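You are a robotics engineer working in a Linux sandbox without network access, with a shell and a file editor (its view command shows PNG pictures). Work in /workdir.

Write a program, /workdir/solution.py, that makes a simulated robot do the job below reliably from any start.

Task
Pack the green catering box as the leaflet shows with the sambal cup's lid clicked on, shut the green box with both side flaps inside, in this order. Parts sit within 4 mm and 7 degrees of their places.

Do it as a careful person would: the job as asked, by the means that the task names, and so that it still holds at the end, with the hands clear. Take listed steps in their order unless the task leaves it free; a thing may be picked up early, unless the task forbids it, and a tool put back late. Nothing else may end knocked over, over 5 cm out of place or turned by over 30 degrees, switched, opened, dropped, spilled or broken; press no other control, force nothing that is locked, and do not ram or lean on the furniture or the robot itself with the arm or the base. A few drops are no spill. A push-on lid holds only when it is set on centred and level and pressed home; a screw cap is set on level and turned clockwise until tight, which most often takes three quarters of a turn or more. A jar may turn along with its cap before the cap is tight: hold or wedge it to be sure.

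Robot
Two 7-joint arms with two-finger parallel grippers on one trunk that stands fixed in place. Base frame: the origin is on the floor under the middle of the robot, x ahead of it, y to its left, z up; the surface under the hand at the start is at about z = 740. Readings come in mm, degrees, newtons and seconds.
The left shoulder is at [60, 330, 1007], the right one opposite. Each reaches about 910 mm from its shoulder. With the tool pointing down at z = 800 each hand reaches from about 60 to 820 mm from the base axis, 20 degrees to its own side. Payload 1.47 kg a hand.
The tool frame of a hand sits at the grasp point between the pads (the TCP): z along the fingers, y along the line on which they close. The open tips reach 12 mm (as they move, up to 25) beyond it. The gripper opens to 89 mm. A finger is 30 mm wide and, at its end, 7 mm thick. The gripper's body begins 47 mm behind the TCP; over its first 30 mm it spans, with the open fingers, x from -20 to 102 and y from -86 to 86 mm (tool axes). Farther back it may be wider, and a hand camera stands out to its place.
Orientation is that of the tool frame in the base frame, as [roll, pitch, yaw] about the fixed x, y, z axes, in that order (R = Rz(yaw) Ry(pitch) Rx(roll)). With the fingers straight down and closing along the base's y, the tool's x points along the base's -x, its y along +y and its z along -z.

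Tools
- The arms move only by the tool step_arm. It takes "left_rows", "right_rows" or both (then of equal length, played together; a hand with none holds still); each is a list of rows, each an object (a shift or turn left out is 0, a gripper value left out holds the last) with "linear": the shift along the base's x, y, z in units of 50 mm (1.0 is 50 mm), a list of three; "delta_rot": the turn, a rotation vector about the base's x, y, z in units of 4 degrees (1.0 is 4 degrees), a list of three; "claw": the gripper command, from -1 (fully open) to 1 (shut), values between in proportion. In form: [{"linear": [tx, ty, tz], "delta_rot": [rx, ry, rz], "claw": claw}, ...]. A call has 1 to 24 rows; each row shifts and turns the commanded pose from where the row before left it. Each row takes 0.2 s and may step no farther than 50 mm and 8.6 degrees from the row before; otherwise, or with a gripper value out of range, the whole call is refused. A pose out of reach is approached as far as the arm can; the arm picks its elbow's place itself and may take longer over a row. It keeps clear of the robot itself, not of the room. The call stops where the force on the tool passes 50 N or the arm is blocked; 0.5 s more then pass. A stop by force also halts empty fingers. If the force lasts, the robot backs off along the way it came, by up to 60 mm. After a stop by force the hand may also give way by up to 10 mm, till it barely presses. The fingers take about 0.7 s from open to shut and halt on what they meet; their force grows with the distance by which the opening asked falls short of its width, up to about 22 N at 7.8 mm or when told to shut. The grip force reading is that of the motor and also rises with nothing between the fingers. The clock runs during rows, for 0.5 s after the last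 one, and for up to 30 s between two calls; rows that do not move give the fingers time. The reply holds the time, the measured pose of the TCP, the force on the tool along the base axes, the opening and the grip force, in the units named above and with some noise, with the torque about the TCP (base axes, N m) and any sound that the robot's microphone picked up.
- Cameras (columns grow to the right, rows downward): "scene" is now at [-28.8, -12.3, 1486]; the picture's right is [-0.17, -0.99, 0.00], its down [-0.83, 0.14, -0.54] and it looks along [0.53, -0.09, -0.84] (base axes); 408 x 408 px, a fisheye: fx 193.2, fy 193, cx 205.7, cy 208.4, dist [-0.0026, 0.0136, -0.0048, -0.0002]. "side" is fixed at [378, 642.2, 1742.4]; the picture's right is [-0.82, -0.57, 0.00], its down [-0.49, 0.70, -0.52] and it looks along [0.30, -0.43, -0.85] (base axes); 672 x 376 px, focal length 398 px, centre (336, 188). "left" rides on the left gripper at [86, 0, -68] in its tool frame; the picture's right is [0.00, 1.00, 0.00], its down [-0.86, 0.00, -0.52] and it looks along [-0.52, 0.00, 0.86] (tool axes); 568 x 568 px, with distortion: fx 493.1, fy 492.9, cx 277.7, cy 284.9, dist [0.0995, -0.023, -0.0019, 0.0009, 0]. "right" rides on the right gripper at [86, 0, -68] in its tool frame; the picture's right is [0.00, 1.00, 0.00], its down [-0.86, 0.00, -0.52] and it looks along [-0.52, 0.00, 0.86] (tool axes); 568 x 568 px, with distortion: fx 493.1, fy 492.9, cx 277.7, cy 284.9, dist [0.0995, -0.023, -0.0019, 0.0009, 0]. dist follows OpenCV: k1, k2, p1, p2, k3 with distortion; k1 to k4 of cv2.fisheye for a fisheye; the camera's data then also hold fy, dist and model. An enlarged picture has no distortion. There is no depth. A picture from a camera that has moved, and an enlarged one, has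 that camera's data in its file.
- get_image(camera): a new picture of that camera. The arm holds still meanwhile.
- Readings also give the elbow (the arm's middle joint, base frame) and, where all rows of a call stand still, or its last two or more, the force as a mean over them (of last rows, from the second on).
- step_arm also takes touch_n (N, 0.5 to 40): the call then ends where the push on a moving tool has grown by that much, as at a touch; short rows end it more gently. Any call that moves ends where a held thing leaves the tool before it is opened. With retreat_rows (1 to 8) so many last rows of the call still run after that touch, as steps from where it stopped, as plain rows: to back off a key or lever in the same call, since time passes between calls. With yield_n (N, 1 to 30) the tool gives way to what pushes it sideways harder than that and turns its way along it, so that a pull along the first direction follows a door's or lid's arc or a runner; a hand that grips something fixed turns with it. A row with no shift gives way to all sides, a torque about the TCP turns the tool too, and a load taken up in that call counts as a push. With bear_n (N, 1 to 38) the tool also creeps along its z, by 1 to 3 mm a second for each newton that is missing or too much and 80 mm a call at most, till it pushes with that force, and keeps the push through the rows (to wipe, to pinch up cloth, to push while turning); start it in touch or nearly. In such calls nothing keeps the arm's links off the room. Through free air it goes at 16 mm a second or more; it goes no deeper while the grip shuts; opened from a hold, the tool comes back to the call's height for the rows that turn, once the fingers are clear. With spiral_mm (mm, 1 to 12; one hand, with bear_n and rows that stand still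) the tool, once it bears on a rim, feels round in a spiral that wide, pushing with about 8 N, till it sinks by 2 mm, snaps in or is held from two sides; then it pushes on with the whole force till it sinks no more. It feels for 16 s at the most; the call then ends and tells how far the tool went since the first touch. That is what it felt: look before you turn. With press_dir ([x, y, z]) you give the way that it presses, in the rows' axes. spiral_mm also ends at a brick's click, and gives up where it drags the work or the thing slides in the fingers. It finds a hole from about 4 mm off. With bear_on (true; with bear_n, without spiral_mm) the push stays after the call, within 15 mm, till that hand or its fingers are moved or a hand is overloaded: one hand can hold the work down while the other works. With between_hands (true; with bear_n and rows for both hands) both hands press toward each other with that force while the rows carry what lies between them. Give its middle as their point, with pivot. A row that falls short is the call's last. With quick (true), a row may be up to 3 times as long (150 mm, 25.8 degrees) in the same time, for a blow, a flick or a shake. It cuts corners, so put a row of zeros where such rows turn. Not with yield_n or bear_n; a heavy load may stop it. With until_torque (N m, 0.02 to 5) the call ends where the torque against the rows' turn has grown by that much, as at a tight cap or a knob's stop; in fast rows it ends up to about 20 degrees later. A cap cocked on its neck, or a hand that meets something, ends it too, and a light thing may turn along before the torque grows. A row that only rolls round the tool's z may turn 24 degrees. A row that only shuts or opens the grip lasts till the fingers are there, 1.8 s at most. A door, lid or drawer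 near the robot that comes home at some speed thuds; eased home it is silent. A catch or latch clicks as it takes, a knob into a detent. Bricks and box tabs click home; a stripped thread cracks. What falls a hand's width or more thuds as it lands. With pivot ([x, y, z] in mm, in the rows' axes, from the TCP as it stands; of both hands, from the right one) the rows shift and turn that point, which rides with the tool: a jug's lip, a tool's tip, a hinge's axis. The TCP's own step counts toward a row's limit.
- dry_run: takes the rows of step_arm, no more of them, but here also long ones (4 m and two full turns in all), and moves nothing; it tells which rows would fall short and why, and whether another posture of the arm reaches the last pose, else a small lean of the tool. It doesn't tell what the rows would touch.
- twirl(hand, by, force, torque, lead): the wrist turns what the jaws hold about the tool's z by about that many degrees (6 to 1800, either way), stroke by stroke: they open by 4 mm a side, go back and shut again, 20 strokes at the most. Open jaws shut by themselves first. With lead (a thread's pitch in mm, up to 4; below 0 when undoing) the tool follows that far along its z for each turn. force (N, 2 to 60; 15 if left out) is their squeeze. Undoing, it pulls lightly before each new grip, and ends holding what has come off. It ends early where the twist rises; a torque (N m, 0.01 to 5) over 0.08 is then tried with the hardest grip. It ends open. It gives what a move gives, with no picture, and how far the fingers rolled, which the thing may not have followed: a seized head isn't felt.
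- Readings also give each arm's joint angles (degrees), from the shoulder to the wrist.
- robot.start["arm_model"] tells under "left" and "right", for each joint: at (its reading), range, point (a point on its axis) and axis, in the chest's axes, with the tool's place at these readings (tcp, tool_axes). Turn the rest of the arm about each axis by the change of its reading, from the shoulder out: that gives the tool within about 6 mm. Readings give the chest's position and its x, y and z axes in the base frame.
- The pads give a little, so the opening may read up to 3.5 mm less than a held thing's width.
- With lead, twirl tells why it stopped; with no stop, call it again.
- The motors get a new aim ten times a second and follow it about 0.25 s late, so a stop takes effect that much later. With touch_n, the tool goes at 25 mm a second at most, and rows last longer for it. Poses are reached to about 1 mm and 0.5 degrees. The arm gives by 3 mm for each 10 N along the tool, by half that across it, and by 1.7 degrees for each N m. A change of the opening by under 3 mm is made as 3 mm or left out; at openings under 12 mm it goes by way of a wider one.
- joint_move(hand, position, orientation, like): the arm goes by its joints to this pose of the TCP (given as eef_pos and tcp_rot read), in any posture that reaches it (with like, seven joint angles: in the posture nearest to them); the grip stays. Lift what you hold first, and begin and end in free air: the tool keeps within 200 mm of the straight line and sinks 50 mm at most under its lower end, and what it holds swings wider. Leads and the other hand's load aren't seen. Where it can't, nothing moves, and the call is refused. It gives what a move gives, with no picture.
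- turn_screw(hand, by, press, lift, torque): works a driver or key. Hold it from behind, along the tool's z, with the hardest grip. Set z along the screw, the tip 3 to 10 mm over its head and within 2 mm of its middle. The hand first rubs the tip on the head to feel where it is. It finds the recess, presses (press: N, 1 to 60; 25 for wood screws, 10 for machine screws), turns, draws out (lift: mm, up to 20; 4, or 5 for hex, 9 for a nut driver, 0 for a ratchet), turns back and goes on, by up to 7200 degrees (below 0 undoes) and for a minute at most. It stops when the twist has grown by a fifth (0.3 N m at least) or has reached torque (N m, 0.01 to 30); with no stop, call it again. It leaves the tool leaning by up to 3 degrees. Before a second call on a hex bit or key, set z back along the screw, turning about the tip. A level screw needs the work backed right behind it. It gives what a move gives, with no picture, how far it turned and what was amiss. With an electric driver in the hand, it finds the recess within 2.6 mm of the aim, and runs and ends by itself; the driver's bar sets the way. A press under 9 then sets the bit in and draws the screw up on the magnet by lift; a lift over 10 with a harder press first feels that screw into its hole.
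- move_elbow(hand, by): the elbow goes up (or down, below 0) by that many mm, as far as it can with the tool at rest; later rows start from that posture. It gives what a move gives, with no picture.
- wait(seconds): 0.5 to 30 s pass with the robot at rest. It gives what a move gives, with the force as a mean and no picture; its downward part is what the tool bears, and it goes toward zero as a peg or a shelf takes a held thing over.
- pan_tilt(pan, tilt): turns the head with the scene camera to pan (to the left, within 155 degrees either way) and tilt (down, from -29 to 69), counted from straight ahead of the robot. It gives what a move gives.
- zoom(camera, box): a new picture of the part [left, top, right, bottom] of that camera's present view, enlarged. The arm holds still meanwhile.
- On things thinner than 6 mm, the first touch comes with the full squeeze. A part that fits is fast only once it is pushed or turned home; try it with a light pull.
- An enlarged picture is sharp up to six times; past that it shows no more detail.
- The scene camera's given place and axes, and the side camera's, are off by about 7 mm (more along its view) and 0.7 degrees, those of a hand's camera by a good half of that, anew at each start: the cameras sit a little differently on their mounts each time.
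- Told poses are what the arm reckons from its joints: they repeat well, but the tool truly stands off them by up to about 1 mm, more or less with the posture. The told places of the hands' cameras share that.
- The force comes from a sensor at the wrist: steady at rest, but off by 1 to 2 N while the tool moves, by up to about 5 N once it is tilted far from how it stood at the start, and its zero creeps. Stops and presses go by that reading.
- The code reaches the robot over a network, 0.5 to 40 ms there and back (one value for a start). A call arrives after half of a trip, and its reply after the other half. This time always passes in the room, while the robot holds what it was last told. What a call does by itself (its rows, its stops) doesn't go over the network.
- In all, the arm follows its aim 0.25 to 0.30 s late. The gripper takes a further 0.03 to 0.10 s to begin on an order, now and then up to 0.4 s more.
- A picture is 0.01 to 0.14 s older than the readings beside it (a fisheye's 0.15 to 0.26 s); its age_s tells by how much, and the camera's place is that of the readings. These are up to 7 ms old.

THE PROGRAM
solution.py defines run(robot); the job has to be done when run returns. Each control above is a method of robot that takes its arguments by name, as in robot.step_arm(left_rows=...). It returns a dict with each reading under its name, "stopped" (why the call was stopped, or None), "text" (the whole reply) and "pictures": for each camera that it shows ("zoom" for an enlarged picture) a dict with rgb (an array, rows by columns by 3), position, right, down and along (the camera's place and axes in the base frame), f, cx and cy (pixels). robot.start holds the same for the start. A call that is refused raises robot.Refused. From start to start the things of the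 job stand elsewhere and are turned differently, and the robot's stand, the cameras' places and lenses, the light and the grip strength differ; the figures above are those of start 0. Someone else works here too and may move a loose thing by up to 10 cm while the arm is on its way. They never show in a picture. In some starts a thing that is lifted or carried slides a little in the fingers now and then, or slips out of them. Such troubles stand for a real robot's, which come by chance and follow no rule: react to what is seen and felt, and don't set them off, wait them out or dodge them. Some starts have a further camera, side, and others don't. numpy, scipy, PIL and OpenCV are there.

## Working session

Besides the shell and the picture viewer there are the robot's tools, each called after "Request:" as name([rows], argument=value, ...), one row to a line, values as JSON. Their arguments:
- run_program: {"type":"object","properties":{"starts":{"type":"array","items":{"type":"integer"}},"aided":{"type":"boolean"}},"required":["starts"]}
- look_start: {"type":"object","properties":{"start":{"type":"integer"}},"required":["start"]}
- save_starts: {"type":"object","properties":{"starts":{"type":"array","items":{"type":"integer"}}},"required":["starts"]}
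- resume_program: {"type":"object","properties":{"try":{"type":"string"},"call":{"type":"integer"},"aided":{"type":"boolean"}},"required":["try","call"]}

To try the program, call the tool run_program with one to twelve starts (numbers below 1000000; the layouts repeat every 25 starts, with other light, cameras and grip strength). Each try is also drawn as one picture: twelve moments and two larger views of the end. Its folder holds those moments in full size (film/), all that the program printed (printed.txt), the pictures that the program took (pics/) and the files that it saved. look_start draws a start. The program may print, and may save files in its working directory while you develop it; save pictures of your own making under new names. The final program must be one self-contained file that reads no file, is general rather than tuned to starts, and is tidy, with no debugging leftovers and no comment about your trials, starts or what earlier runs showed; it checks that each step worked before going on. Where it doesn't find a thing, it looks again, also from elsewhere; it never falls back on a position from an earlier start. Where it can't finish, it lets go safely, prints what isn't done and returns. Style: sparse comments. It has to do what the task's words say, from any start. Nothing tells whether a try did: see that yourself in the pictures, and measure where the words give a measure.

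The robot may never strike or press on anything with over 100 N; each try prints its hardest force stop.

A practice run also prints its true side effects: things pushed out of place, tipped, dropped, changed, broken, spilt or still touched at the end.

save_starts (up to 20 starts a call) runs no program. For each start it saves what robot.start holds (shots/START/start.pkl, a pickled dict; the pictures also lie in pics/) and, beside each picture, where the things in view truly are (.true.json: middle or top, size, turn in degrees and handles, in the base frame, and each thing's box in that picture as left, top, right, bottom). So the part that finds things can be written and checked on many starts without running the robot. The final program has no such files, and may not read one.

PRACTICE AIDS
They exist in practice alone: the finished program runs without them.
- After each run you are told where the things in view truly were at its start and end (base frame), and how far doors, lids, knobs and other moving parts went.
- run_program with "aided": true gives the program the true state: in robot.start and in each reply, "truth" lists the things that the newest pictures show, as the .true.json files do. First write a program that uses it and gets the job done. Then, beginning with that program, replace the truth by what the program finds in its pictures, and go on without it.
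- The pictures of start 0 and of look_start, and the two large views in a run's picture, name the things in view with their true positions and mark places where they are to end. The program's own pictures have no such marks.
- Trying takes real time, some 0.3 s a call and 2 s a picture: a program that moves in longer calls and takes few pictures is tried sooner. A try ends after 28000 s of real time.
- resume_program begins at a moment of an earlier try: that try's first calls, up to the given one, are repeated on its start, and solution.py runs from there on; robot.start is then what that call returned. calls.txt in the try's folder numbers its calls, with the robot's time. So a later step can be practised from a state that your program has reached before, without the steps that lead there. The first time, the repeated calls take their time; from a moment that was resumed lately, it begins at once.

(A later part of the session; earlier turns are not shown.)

```bash
cd /workdir; cat src/e_eyes.py src/f_plan.py
```

```text
# ---------------------------------------------------------------- finding the things

CELL = 3.0
GRID = np.stack(np.meshgrid(np.arange(255, 920, CELL), np.arange(-590, 600, CELL), indexing='ij'), -1)


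def form(name, pose, hinges):
    return [apply(pose, part) for part in (box_form(*hinges) if name == 'box' else FORMS[name])]


def plan_view(views, height, cover):
    """What each view shows of a level plane: the cells that it sees, and their colours."""
    points = np.c_[GRID.reshape(-1, 2), np.full(GRID.size // 2, height)]
    layers = []
    for view in views:
        pixels = view.project(points)
        cells = np.nonzero(view.framed(pixels))[0]
        cells = cells[~hidden(view.fingers() + cover, points[cells], view.camera[:3, 3])]
        if len(cells):
            layers.append((cells, view.colour(np.resize(pixels[cells], (len(cells) // 500 + 1, 500, 2))).reshape(-1, 3)[:len(cells)]))
    return layers


def candidates(name, layers, count):
    """Where a thing's colour fills its footprint but not the ground round it: (score, x, y, yaw)."""
    like, seen, light = np.zeros((3, *GRID.shape[:2]), np.float32)
    for cells, colours in layers:
        like.flat[cells] += likeness(name, colours)
        light.flat[cells] = np.minimum(colours[:, 1], np.where(seen.flat[cells], light.flat[cells], np.inf))
        seen.flat[cells] += 1
    like, seen = like / np.maximum(seen, 1), np.minimum(seen, 1)
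    if name == 'rice':  # it shares its hue with the steel dish, but is light from every side
        around = cv2.GaussianBlur(light, (0, 0), 30 / CELL) / (cv2.GaussianBlur(seen, (0, 0), 30 / CELL) + 1e-6)
        like *= np.clip((light / (around + 1e-6) - 1) / 0.12, 0, 1)
    half = np.array(SIZE[name][:2]) / 2
    span = CELL * np.arange(-(norm(half) + 25) // CELL, (norm(half) + 25) // CELL + 2)
    patch = np.stack(np.meshgrid(span, span, indexing='ij'), -1)

    def mean(mask):
        mask = (mask / mask.sum()).astype(np.float32)
        return cv2.filter2D(like, -1, mask, borderType=0) / np.maximum(cv2.filter2D(seen, -1, mask, borderType=0), 0.5)

    yaws = [0] if name in ROUND else np.arange(0, 180, 10)
    scores = []
    for yaw in yaws:
        beyond = norm(patch) - half[0] if name in ROUND else (np.abs(patch @ rz(yaw)[:2, :2]) - half).max(-1)
        scores.append(mean(beyond < -3) - mean((beyond > 5) & (beyond < 20)))
    best, turn = np.max(scores, 0), np.argmax(scores, 0)
    found = []
    while len(found) < count and best.max() > 0.1:
        cell = np.unravel_index(best.argmax(), best.shape)
        found.append((best[cell], *GRID[cell], yaws[turn[cell]]))
        best[norm(GRID - GRID[cell]) < max(25, 0.6 * half.min())] = 0
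    return found


# How far a fit may stray from its guess, along and about three axes.
UPRIGHT = (30, 30, 0.01, 0.01, 0.01, 20)
ANY_LEVEL = (30, 30, 2, 0.01, 0.01, 20)
NEARBY = (3, 3, 0.01, 0.01, 0.01, 1)
ANY_WAY = (10, 10, 6, 10, 10, 10)
BETWEEN_PADS = (6, 0.5, 3, 0.3, 5, 0.5)

Fit = collections.namedtuple('Fit', 'agreement shown pose hinges')


class Eyes:
    def __init__(self, rig, scene):
        self.rig, self.scene = rig, scene

    def snap(self, arm):
        return View(arm, self.rig.call('get_image', camera=arm.name)['pictures'][arm.name])

    def cover(self, name, view):
        load = carried(view.tool @ view.load.pose, view.load.shape) if view.load and view.load.name != name else []
        return view.fingers() + view.near + load + self.scene.blocks(name)

    def balance(self, views):
        for arm in self.rig.arms:
            pixels = np.concatenate([v.raw[:350:4, ::4].reshape(-1, 3) for v in views if v.arm is arm]) + 1
            arm.grey = (np.median(pixels / pixels[:, 1:2], 0) * np.median(pixels[:, 1])).astype(np.float32)

    def calibrate(self, views, sightings):
        """Finds how the cameras sit on the hands, from the fingers and from things seen from several sides."""
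        def camera(view, values):
            return nudged(view.tool @ view.arm.told_mount, values[3 - 3 * view.arm.side:])

        def pads(view):
            return lambda values: (camera(view, values), [apply(view.tool, part) for part in pad_form(view.width)])

        def placed(name, values):
            x, y, yaw = values[13 + 3 * list(sightings).index(name):][:3]
            return self.scene.at[name] @ shift(x, y) @ rz(yaw)

        def thing(view, name):
            return lambda values: (camera(view, values), form(name, placed(name, values), self.scene.hinges + (values[12], 0, 0)))

        terms = [(view, 'fingers', carried(view.tool, finger_blocks(view.width)[1::5]), pads(view)) for view in views]
        terms += [(view, name, self.cover(name, view), thing(view, name)) for name in sightings
                  for view in sightings[name] if view.framed(view.project(self.scene.at[name][:3, 3]), -60)]
        start = np.zeros(13 + 3 * len(sightings))
        for arm in self.rig.arms:
            offset = inv(arm.told_mount) @ arm.mount
            start[3 - 3 * arm.side:][:6] = *offset[:3, 3], *turn_between(np.eye(4), offset)
        if sightings:
            values = adjust(terms, start, [4, 4, 6, 0.7, 0.7, 0.7] * 2 + [3] + [4, 4, 2] * len(sightings), (10, 5, 3, 3))[0]
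        else:
            values = adjust(terms, start, [3, 3, 5, 0.3, 0.3, 0.3] * 2 + [1], (45, 30, 15, 6, 3, 3))[0]
        for arm in self.rig.arms:
            arm.mount = nudged(arm.told_mount, values[3 - 3 * arm.side:])
        self.scene.at.update({name: placed(name, values) for name in sightings})

    def fit(self, name, views, guess, spread=UPRIGHT, reaches=(12, 5, 3, 3), axes=np.eye(4)):
        """The pose near guess that suits the views best."""
        frame = shift(*(middle(name, guess) - axes[:3, 3])) @ axes

        def pose(values):
            return nudged(frame, values) @ inv(frame) @ guess

        def model(view, parts):
            return lambda values: (view.camera, [apply(pose(values), part) for part in parts])

        def box(view):
            return lambda values: (view.camera, form('box', pose(values), self.scene.hinges + values[6:]))

        terms = []
        for view in views:
            if not view.framed(view.project(guess[:3, 3]), -250):
                continue
            cover = self.cover(name, view)
            if name == 'liner':
                boxed = 'box' in self.scene.at and apart(guess, self.scene.at['box']) < 30
                terms += [(view, name, cover, model(view, [FORMS[name][0][1::2]] if boxed else FORMS[name])),
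                          (view, 'walls', cover + carried(guess, solid(name)[1:]),
                           model(view, wall_form(apply(inv(guess), view.camera[:3, 3]))))]
            else:
                terms.append((view, name, cover, box(view) if name == 'box' else model(view, FORMS[name])))
        if name == 'box':
            spread, reaches = [*spread, 6, 5, 5], (24, *reaches)
        values, agreement, shown = adjust(terms, np.zeros(len(spread)), spread, reaches)
        return Fit(agreement, shown, pose(values), values[6:])

    def search(self, name, views):
        """Where the views show a thing most plainly."""
        fits = [Fit(0.0, 0.0, None, None)]
        layers = plan_view(views, TABLE + (55 if name == 'box' else 20), self.scene.blocks(name, *ORDER))
        for score, x, y, yaw in candidates(name, layers, 4):
            for turn in (0, 180) if name in ('box', 'liner', 'drumstick') else (-12, 12) if name == 'rice' else (0,):
                guess = shift(x, y, TABLE + 4 * (name in FOODS)) @ rz(yaw + turn)
                fit = self.fit(name, views, guess, ANY_LEVEL if name in FOODS and name in self.scene.at else UPRIGHT, reaches=(40, 25, 12, 5, 3) if name == 'box' else (16, 8, 4, 3))
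                plain = min(1, score / (0.45 if name in ('box', 'liner') else 0.7)) * min(1, fit.shown / 0.6)
                fits.append(fit._replace(agreement=fit.agreement * plain))
        return max(fits, key=lambda fit: fit.agreement)


# ---------------------------------------------------------------- planning

SPARE = 4.0


def raised(pose, height):
    return shift(z=height) @ pose


def hover(pose, grasp):
    """Where the tool carries a thing just before setting it down at pose."""
    return raised(pose, TABLE + HOVER - pose[2, 3]) @ grasp


def route(arm, start, goal, body, obstacles, box, margin=10.0, spare=0.0):
    """Stops on a low, free way for the blocks that ride on the tool: straight, or round an end of the box."""
    def gap(pose):
        return clearance(carried(pose, body), obstacles, margin)

    def free(pose):
        return gap(pose) >= min(margin, first + 0.1 * apart(pose, start), last + 0.1 * apart(pose, goal))

    first, last = gap(start) - 2, max(gap(goal), 0) - 2
    sideways = [*apply(inv(box), [start[:3, 3], goal[:3, 3]])[:, 1], -30, 190]
    detours = [apply(box, [(x, y, 0) for y in ys])[:, :2] for x in (-320, -250, -190, 190, 250, 320)
               for count in (1, 2) for ys in itertools.permutations(sideways, count)]
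    ways = [(0, None, np.zeros((0, 2)), ())]
    low, high = sorted((start[2, 3], goal[2, 3]))
    for height in {high, *(TABLE + h for h in (135, 180, 240, 300) if TABLE + h > low)}:
        climb = 8 * (high - low + abs(height - high))
        ways.append((climb + apart(start, goal), height, np.zeros((0, 2)), ()))
        for points, shares in itertools.product(detours, ((0.4, 0.8), (0, 1), (0, 0), (1, 1))):
            length = norm(np.diff([start[:2, 3], *points, goal[:2, 3]], axis=0)).sum()
            ways.append((climb + length + 40 * len(points), height, points, shares[:len(points)]))
    for _, height, points, shares in sorted(ways, key=lambda way: way[0]):
        stops = [goal]
        if height:
            up, over = (raised(pose, height - pose[2, 3]) for pose in (start, goal))
            between = arm.glide(up, over, (0, *shares, 1))
            between[1:-1, :2, 3] = points
            stops = [q for p, q in zip([start, *between], [*between, goal]) if not np.allclose(p, q, atol=0.01)] or stops
        if all(map(free, stops)):
            poses = arm.path([start, *stops], 20, 8)[1:]
            if all(free(poses[k]) for k in np.argsort(np.arange(len(poses)) % 5)) and arm.solve(poses, spare)[1].all():
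                return stops
    return None


def can_swing(arm, goal, obstacles, margin=25.0):
    """Whether the empty hand stays in free air if the joints turn straight to their angles at goal."""
    poses, points, _ = arm.forward(np.linspace(arm.read('joint angles'), arm.solve(goal)[0][0], 25))
    room, way = arm.off_wall(poses, points), poses[:, :3, 3]
    direct = norm(way - np.linspace(way[0], way[-1], len(way))).max() < 170 and way[:, 2].min() > way[[0, -1], 2].min() - 35
    return direct and room.min() >= min(room[0], 0) - 1 and all(
        clearance(carried(pose, hand_blocks(arm.width)), obstacles, margin) >= margin for pose in poses[::-1])


def room_for_hand(pose, width, obstacles):
    """The least gap that the hand leaves on its way down to pose."""
    return min(clearance(carried(raised(pose, h), hand_blocks(width)), obstacles, 10) for h in (0, 25, HOVER))


def strain(arm, poses):
    """How awkward it is for an arm to come down to each pose; infinite where it cannot."""
    flat = poses.reshape(-1, 4, 4)
    joints, free = arm.solve(np.vstack([flat, raised(flat, HOVER)]), SPARE)
    cost = np.maximum(np.abs(joints[:, 6]) - 60, 0) / 6 + np.maximum(55 - joints[:, 3], 0)
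    cost += np.maximum(30 - joints[:, 5], 0) + np.maximum(-arm.side * np.tile(flat[:, 1, 3], 2), 0) / 10
    return np.where(free, cost, np.inf).reshape(2, *poses.shape[:-2]).max(0)


Transfer = collections.namedtuple('Transfer', 'cost arm turn grasp opening')


def transfers(arms, scene, name, goal, leeway=0.0, enough=4):
    """Ways to take a thing to goal in one go, the best first.

    The tool takes it at scene.at[name] @ turn @ grasp and leaves it at goal @ drop @ grasp."""
    grip, (poses, dislike) = GRIP[name], grasps(name)
    picks, places = scene.at[name] @ alike(name)[:, None] @ poses, goal @ grip.drop @ poses
    here = there = scene.obstacles(name)
    opening = grip.release + 3 if scene.inside(name) else grip.approach
    if name == 'box':
        here, there = here + carried(scene.at[name], lid_blocks(scene)), there + carried(goal, lid_blocks(scene))
    if name not in FOODS:
        here = here + scene.dishes
    options = []
    for arm in arms:
        other = carried(arm.other.rest, hand_blocks(OPEN))
        cost = dislike + strain(arm, places)
        for k in np.nonzero(np.isfinite(cost))[0]:
            gap = room_for_hand(places[k], grip.release, there + other)
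            cost[k] += np.inf if gap < -2 - leeway else 5 * max(3 - gap, 0)
        useful = np.nonzero(np.isfinite(cost))[0]
        if len(useful):
            total = cost[useful] + strain(arm, picks[:, useful])
            options += [(total[t, k], arm, t, useful[k], other) for t, k in zip(*np.nonzero(np.isfinite(total)))]
    found = []
    for cost, arm, t, k, other in sorted(options, key=lambda option: option[0]):
        if sum(way.cost <= cost for way in found) >= enough:
            break
        gap = room_for_hand(picks[t, k], opening, here + other)
        if gap > -leeway:
            found.append(Transfer(cost + 4 * max(8 - gap, 0), arm, alike(name)[t], poses[k], opening))
    return sorted(found, key=lambda way: way.cost)


def best_transfer(arms, scene, name, goal, leeway=0.0):
    """The best transfer for which there is a free way, if any; one that keeps low is preferred."""
    found = []
    for way in transfers(arms, scene, name, goal, leeway)[:6]:
        if found and way.cost > min(found)[0]:
            break
        start = hover(scene.at[name], way.turn @ way.grasp)
        body = hand_blocks(GRIP[name].width) + carried(inv(way.grasp), scene.shape(name))
        obstacles = scene.obstacles(name) + carried(way.arm.other.rest, hand_blocks(OPEN))
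        stops = route(way.arm, start, hover(goal, way.grasp), body, obstacles, scene.at['box'], spare=SPARE / 2)
        if stops:
            found.append((way.cost + max(stop[2, 3] for stop in stops) - start[2, 3], len(found), way))
    return min(found)[2] if found else None


def finger_rest(arms, scene, name):
    """The best arm, and its pose, for laying the shut fingers on top of a thing in the box."""
    base = shift(*scene.at[name][:2, 3], scene.target(name)[2, 3]) @ rz(yaw_of(scene.at['liner']))
    top = (-17, 0, 30) if name == 'drumstick' else (0, 0, SIZE[name][2] - 0.5)
    ways = [(heading, roll) for heading in (0, 180) for roll in (0, 10 if heading == 0 else -10)]
    poses = np.array([base @ pinch(top, heading, 0, 0, roll=roll) for heading, roll in ways])
    others = scene.obstacles(name)
    cost = [2 * abs(roll) + 10 * max(3 - room_for_hand(pose, 0, others), 0) for pose, (_, roll) in zip(poses, ways)]
    costs = np.array([cost + strain(arm, poses) for arm in arms])
    best, k = np.unravel_index(costs.argmin(), costs.shape)
    return (arms[best], poses[k]) if costs.min() < 100 else None


def lid_blocks(scene):
    return [scene.shape('box')[k] for k in (1, 4, 5, 8, 9)]


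def can_shut(arms, box):
    stages = [(LID_AT_REST, 0, 3.5, 70), (LID_AT_REST, 0), (LID_AT_REST, FOLDED, 3.5, 20), (85, FOLDED), (85, FOLDED, 14, 85)]
    return all(arm.solve([box @ fork(-arm.side, *stage) for stage in stages], SPARE)[1].all() for arm in arms)


def box_room(pose):
    return [block((-108, 108), (-72, 72), (0, 57), pose), block((-150, 150), (72, 110), (0, 195), pose)]


def box_spots(arms, scene):
    """Poses for the box in which both arms can shut it, the best first, each with the things that are in its way."""
    loose = {name: carried(scene.at[name], solid(name)) for name in ('liner', 'cup', 'cap') if not scene.inside(name)}
    others, spots = scene.blocks('box', *loose, *scene.contents()) + scene.dishes, []
    grid = itertools.product(range(370, 540, 32), range(-140, 141, 35), range(-120, -59, 15))
    for pose in [scene.at['box']] + [shift(x, y, TABLE) @ rz(yaw) for x, y, yaw in grid]:
        x, y, turn = pose[0, 3], pose[1, 3], abs(wrap(yaw_of(pose) + 90))
        gaps = {name: clearance(box_room(pose), blocks, 55) for name, blocks in loose.items()}
        in_way = [name for name in gaps if gaps[name] < 15]
        gap = min([clearance(box_room(pose), others, 55)] + [gaps[name] for name in gaps if name not in in_way])
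        if gap > 8 and turn < 35:
            cost = turn + 0.3 * abs(y) + 0.2 * abs(x - 450) + max(400 - x, 0) - gap + 80 * len(in_way)
            spots.append((cost - 25 * (pose is scene.at['box']), pose, in_way))
    return (spot[1:] for spot in sorted(spots, key=lambda spot: spot[0]) if can_shut(arms, spot[1]))


def side_spots(scene, name, reserved=()):
    """Free places on the table to set a thing down and take it anew, the nearest first."""
    others, spots = scene.blocks(name) + scene.dishes + list(reserved), []
    for x, y, yaw in itertools.product(range(360, 730, 60), range(-420, 421, 60), range(0, 360, 45)):
        pose = shift(x, y, TABLE) @ rz(yaw)
        gap = clearance(carried(pose, solid(name)[:1]), others, 60)
        if gap > 25:
            spots.append((norm(pose[:2, 3] - scene.at[name][:2, 3]) - 4 * gap + abs(wrap(yaw - yaw_of(scene.at[name]))), pose))
    return [pose for _, pose in sorted(spots, key=lambda spot: spot[0])]


def hard_things(arms, scene, box):
    """How many things could not go straight into the box, if it stood at that pose."""
    future, count = scene.after('box', box), 0
    for name in ORDER:
        goal = future.target(name)
        count += not transfers(arms, future, name, goal, enough=1)
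        future.at[name] = goal
    return count
```

```bash
cd /workdir; sed -n 1,290p src/g_job.py
```

```text
# ---------------------------------------------------------------- the job

SEEN = 0.5
TRIES = 6
SLIPPED = 'left the tool'


class Job:
    def __init__(self, robot):
        self.rig, self.scene = Rig(robot), Scene()
        self.arms, self.eyes = self.rig.arms, Eyes(self.rig, self.scene)
        self.overview, self.lost = [], []

    # ------------------------------------------------------------ getting about

    def obstacles(self, arm):
        return self.scene.obstacles() + carried(arm.other.pose, hand_blocks(OPEN) + arm.other.burden)

    def follow(self, paths, **options):
        """Plays the arms' paths. Where a load is said to have slipped but is still there, it goes on."""
        while True:
            stopped = self.rig.play({arm: np.array([arm.pose, *poses]) for arm, poses in paths.items()}, **options)
            if not stopped or SLIPPED not in stopped:
                return stopped
            for arm in paths:
                self.check_load(arm)
            row = self.rig.rows_played
            paths = {arm: poses[min(row, len(poses) - 1):] for arm, poses in paths.items()}

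    def step(self, arm, *stops, step=40.0, **options):
        self.unhindered(self.follow({arm: arm.path([arm.pose, *stops], step)[1:]}, **options))

    def unhindered(self, stopped):
        if stopped:
            raise Trouble(stopped)

    def settle(self, arm, goal):
        for _ in range(3):
            if apart(arm.pose, goal) > 0.3:
                self.step(arm, goal)

    def swing(self, arm, goal):
        self.unhindered(arm.swing(goal, arm.solve(goal)[0][0]))

    def straighten(self, arm):
        """Turns the elbow back upright, in steps so small that the tool stays where it is."""
        pose, joints = arm.pose, arm.read('joint angles')[None]
        for swivel in np.linspace(joints[0, 2], 0, int(abs(joints[0, 2]) + 17) // 13)[1:]:
            joints[0, 2] = swivel
            joints = arm.converge(joints, pose[None], 10)[0]
            if arm.swing(pose, joints[0]):
                self.check_load(arm)

    def lead(self, arm, *stops):
        """Goes through the stops in straight lines, with the elbow kept up."""
        poses = arm.path([arm.pose, *stops], 28 if arm.load else 40)[1:]
        while len(poses):
            self.straighten(arm)
            rows = arm.steady_rows(poses)
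            self.unhindered(self.follow({arm: poses[:rows]}))
            poses = poses[rows:]
        self.straighten(arm)

    def travel(self, arm, *goals, alone=True):
        """Goes to the first of the goals that can be reached: with a load low and level, without one by the joints."""
        if alone:
            self.park(arm.other)
        obstacles, body = self.obstacles(arm), hand_blocks(arm.width) + arm.burden
        for (margin, spare), goal in itertools.product(((10, 0), (4, -4)), np.array(goals)[arm.solve(goals)[1]][:4]):
            if not arm.load and can_swing(arm, goal, obstacles):
                return self.swing(arm, goal)
            stops = route(arm, arm.pose, goal, body, obstacles, self.scene.at.get('box', shift(450)), margin, spare)
            if stops and arm.load:
                return self.lead(arm, *stops)
            while stops:
                k = next((k for k in reversed(range(len(stops))) if can_swing(arm, stops[k], obstacles)), None)
                self.lead(arm, stops[0]) if k is None else self.swing(arm, stops[k])
                stops = stops[(k or 0) + 1:]
            if stops is not None:
                return None
        raise Trouble(f'the {arm.name} hand has no free way')

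    def park(self, arm):
        if apart(arm.pose, arm.rest) > 20:
            self.travel(arm, arm.rest, alone=False)

    def back_off(self, arm):
        height = TABLE + HOVER + 45 - arm.pose[2, 3]
        if height > 5:
            self.step(arm, raised(arm.pose, height), step=20)

    def creep(self, arm, depth, idle, done, steps=25):
        """Goes down by depth a step, or up, without dragging sideways, until done(force) holds."""
        start = arm.pose
        for _ in range(steps):
            force = arm.force - idle
            if done(force[2]):
                return True
            self.step(arm, shift(*0.1 * force[:2], arm.pose[2, 3] - start[2, 3] - depth) @ start)
        return False

    # ------------------------------------------------------------ looking

    def middle(self, name):
        return middle(name, self.scene.at[name])

    def look(self, arm, point, distance=300, slant=0, turn=0):
        """A picture of a point from about that side."""
        tries = itertools.product((0, 50, 110), (0, 8, -8, 16, 26), (0, 25, -25, 50, -50, 80, -80))
        poses = np.array([viewpoint(point, distance + d, arm.azimuth(point) + turn + t, slant + s)
                          for d, s, t in sorted(tries, key=lambda k: k[0] / 4 + 2 * abs(k[1]) + abs(k[2]) / 3)])
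        obstacles = self.scene.obstacles()
        poses = [pose for pose in poses[arm.solve(poses, SPARE)[1]] if clearance(carried(pose, hand_blocks(OPEN)), obstacles, 40) > 30]
        if not poses:
            raise Trouble(f'the {arm.name} camera cannot get there')
        self.travel(arm, *poses)
        if arm.width < OPEN - 5:
            arm.grip(OPEN)
        return self.eyes.snap(arm)

    def survey(self):
        left, right = self.arms
        views = self.overview = []
        stations = [(arm, viewpoint([x, arm.side * y, TABLE], 500, 0, slant))
                    for x, y, slant in ((420, 250, 0), (590, 280, 12), (690, 280, 3)) for arm in self.arms]
        for arm, pose in stations + [(left, viewpoint([450, 0, TABLE], 500, -30)), (right, viewpoint([720, 0, TABLE], 480, 25, 5))]:
            if len(views) >= len(stations):
                self.swing(arm.other, arm.other.rest)
            self.swing(arm, pose)
            views.append(self.eyes.snap(arm))
        self.eyes.balance(views)
        self.eyes.calibrate(views[:4], {})
        for _ in range(2):
            for name in THINGS:
                if name not in self.scene.at:
                    self.accept(name, self.eyes.search(name, views), 0.6)
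            self.eyes.calibrate(views[:4], {name: views for name in self.scene.at if name != 'rice'})
        for name in THINGS:
            if name not in self.scene.at:
                self.hunt(name, np.array([560, 0, TABLE]))
        self.scene.dishes = [block((-72, 72), (-72, 72), (-4, 8), self.scene.at[name]) for name in FOODS]
        self.rig.wall = min(NEAREST_WALL, *(pose[1, 3] - 110 for pose in self.scene.at.values()))

    def free_arm(self, point):
        """The empty hand that is best placed to look at a point."""
        return min(self.arms, key=lambda arm: 1e4 * bool(arm.load) - arm.side * point[1] + 0.15 * norm(arm.pose[:3, 3] - point))

    def hunt(self, name, around):
        """Looks for a thing from ever more places, beginning at around."""
        spots = [np.array([x, y, TABLE]) for x in (400, 570, 740) for y in range(-450, 451, 180)]
        spots.sort(key=lambda spot: norm(spot - around))
        views = []
        for spot, slant in [(around, 25), (around, 0)] + list(zip(spots, itertools.cycle((0, 25))))[:4]:
            try:
                views.append(self.look(self.free_arm(spot), [*spot[:2], TABLE], 420, slant))
            except Trouble:
                continue
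            if len(views) > 1 and self.accept(name, self.eyes.search(name, views), 0.6):
                return
        raise Trouble(f'the {name} was not found')

    def accept(self, name, fit, enough=SEEN):
        if fit.agreement > enough:
            self.scene.move(name, fit.pose)
            self.lost = [other for other in self.lost if other != name]
            if name == 'box':
                self.scene.hinges += fit.hinges
        return fit.agreement > enough

    def update(self, name, views, spread=UPRIGHT):
        """Corrects the belief about a thing; False if the views do not show it there."""
        return self.accept(name, self.eyes.fit(name, views, self.scene.at[name], spread))

    def register(self, view):
        """Brings the box and all that is in it into line with the liner as a near view shows it."""
        at = self.scene.at
        fit = self.eyes.fit('liner', [view], at['liner'], NEARBY)
        if fit.agreement > 0.4:
            self.scene.move('box', fit.pose @ inv(at['liner']) @ at['box'])
        return fit.agreement > 0.4

    def look_into_box(self):
        point = self.middle('box') - (20, 0, 0)
        arm = min(self.arms, key=lambda arm: 1e4 * bool(arm.load) + norm(arm.pose[:3, 3] - point))
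        return [self.look(arm, point, 280, slant, turn * arm.side) for slant, turn in ((20, -25), (0, 30))]

    def inspect(self):
        """Takes stock of the box and of what is in it."""
        views = self.look_into_box()
        if not self.update('box', views):
            self.hunt('box', self.middle('box'))
            views = self.look_into_box()
            self.update('box', views)
        for name in self.scene.contents():
            if name != 'cup' or not self.scene.clicked:
                if not self.update(name, views, UPRIGHT if name in ('liner', 'cup') else ANY_LEVEL) and name not in self.lost:
                    self.lost.append(name)

    # ------------------------------------------------------------ handling

    def check_load(self, arm, view=None):
        """Makes sure that what a hand should hold is still in it."""
        if not arm.load:
            return
        name, pose = arm.load.name, arm.pose @ arm.load.pose
        if name in FOODS:
            view = view or self.eyes.snap(arm)
            held = self.eyes.fit(name, [view], view.tool @ arm.load.pose, BETWEEN_PADS, axes=view.tool).agreement > 0.25
        else:
            held = arm.width > (GRIP[name].width + GRIP[name].squeeze) / 2
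        if not held:
            arm.load = None
            self.scene.move(name, raised(level(pose), TABLE - pose[2, 3]))
            if self.scene.inside(name) and apart(self.scene.at[name], self.scene.target(name)) < 35:
                self.scene.move(name, self.scene.target(name))
            self.lost.append(name)
            raise Trouble(f'the {name} slipped out of the fingers')

    def take(self, name, way):
        """Grips a thing where it lies."""
        arm, grip, hold, at = way.arm, GRIP[name], way.turn @ way.grasp, self.scene.at
        inside, before = self.scene.inside(name), at[name]

        def see(views, spread=UPRIGHT):
            if inside and len(views) == 1:
                self.register(views[0])
            if not self.update(name, views, spread) or apart(before, at[name]) > 10:
                self.lost.append(name)
                raise Trouble(f'the {name} is not where it was')

        views = []
        if not inside:
            views.append(self.look(arm, self.middle(name), 400 if name == 'box' else 300, 25 if tilt_of(hold) < 165 else 0))
            see(views)
        arm.grip(way.opening)
        self.travel(arm, hover(at[name], hold))
        see([self.eyes.snap(arm)] + views * (name == 'box'))
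        goal = at[name] @ hold
        self.step(arm, raised(goal, 45))
        self.step(arm, goal, step=10, touch_n=5)
        self.settle(arm, goal)
        view = self.eyes.snap(arm)
        if name not in ('box', 'liner') and self.eyes.fit(name, [view], at[name], NEARBY).agreement < 0.25:
            self.lost.append(name)
            raise Trouble(f'the {name} is not where it was')
        arm.grip(grip.squeeze)
        self.rig.call('wait', seconds=0.5)
        if abs(arm.width - grip.width) > 3 or name not in FOODS and arm.width < (grip.width + grip.squeeze) / 2:
            arm.grip(way.opening)
            self.lost.append(name)
            raise Trouble(f'the {name} is not between the fingers')
        origin = at.pop(name) @ way.turn
        arm.load = Load(name, inv(arm.pose) @ origin, self.scene.shape(name), origin)

    def box_stands(self, watcher):
        """Whether the resting hand sees the box where it is believed to be."""
        view = self.eyes.snap(watcher)
        fit = self.eyes.fit('box', [view], self.scene.at['box'])
        return fit.agreement > SEEN and apart(fit.pose, self.scene.at['box']) < 8

    def aim(self, arm, spot):
        """The tool's pose for letting go of the load: in its place, or else at a spot on the table."""
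        name = arm.load.name
        return (self.scene.target(name) @ GRIP[name].drop if spot is None else raised(spot, 1)) @ inv(arm.load.pose)

    def sight(self, arm, spot):
        """Looks past the load at its place."""
        view, name = self.eyes.snap(arm), arm.load.name
        self.check_load(arm, view)
        if spot is None and (name == 'liner' or not self.register(view)) and not self.box_stands(arm.other):
            self.lost.append('box')
            raise Trouble('the box is not where it was')
        return view

    def bring(self, arm, spot):
        """Lifts the load and carries it to just above its goal."""
        name, grasp = arm.load.name, inv(arm.load.pose)
        self.step(arm, hover(arm.pose @ arm.load.pose, grasp), step=20)
        self.check_load(arm)
        above = hover(self.aim(arm, spot) @ arm.load.pose, grasp)
        capping = name == 'cap' and spot is None
        aside = [shift(*(-d * unit(above[:3, 0] * (1, 1, 0)))) @ above for d in (40, 25)]
        self.travel(arm, *(aside if capping and tilt_of(above) < 165 else []), above)
        view = self.sight(arm, spot)
        if capping and not self.update('cup', [view], NEARBY):
            self.lost.append('cup')
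            raise Trouble('the cup is not where it was')
        low = raised(self.aim(arm, spot), 20)
```

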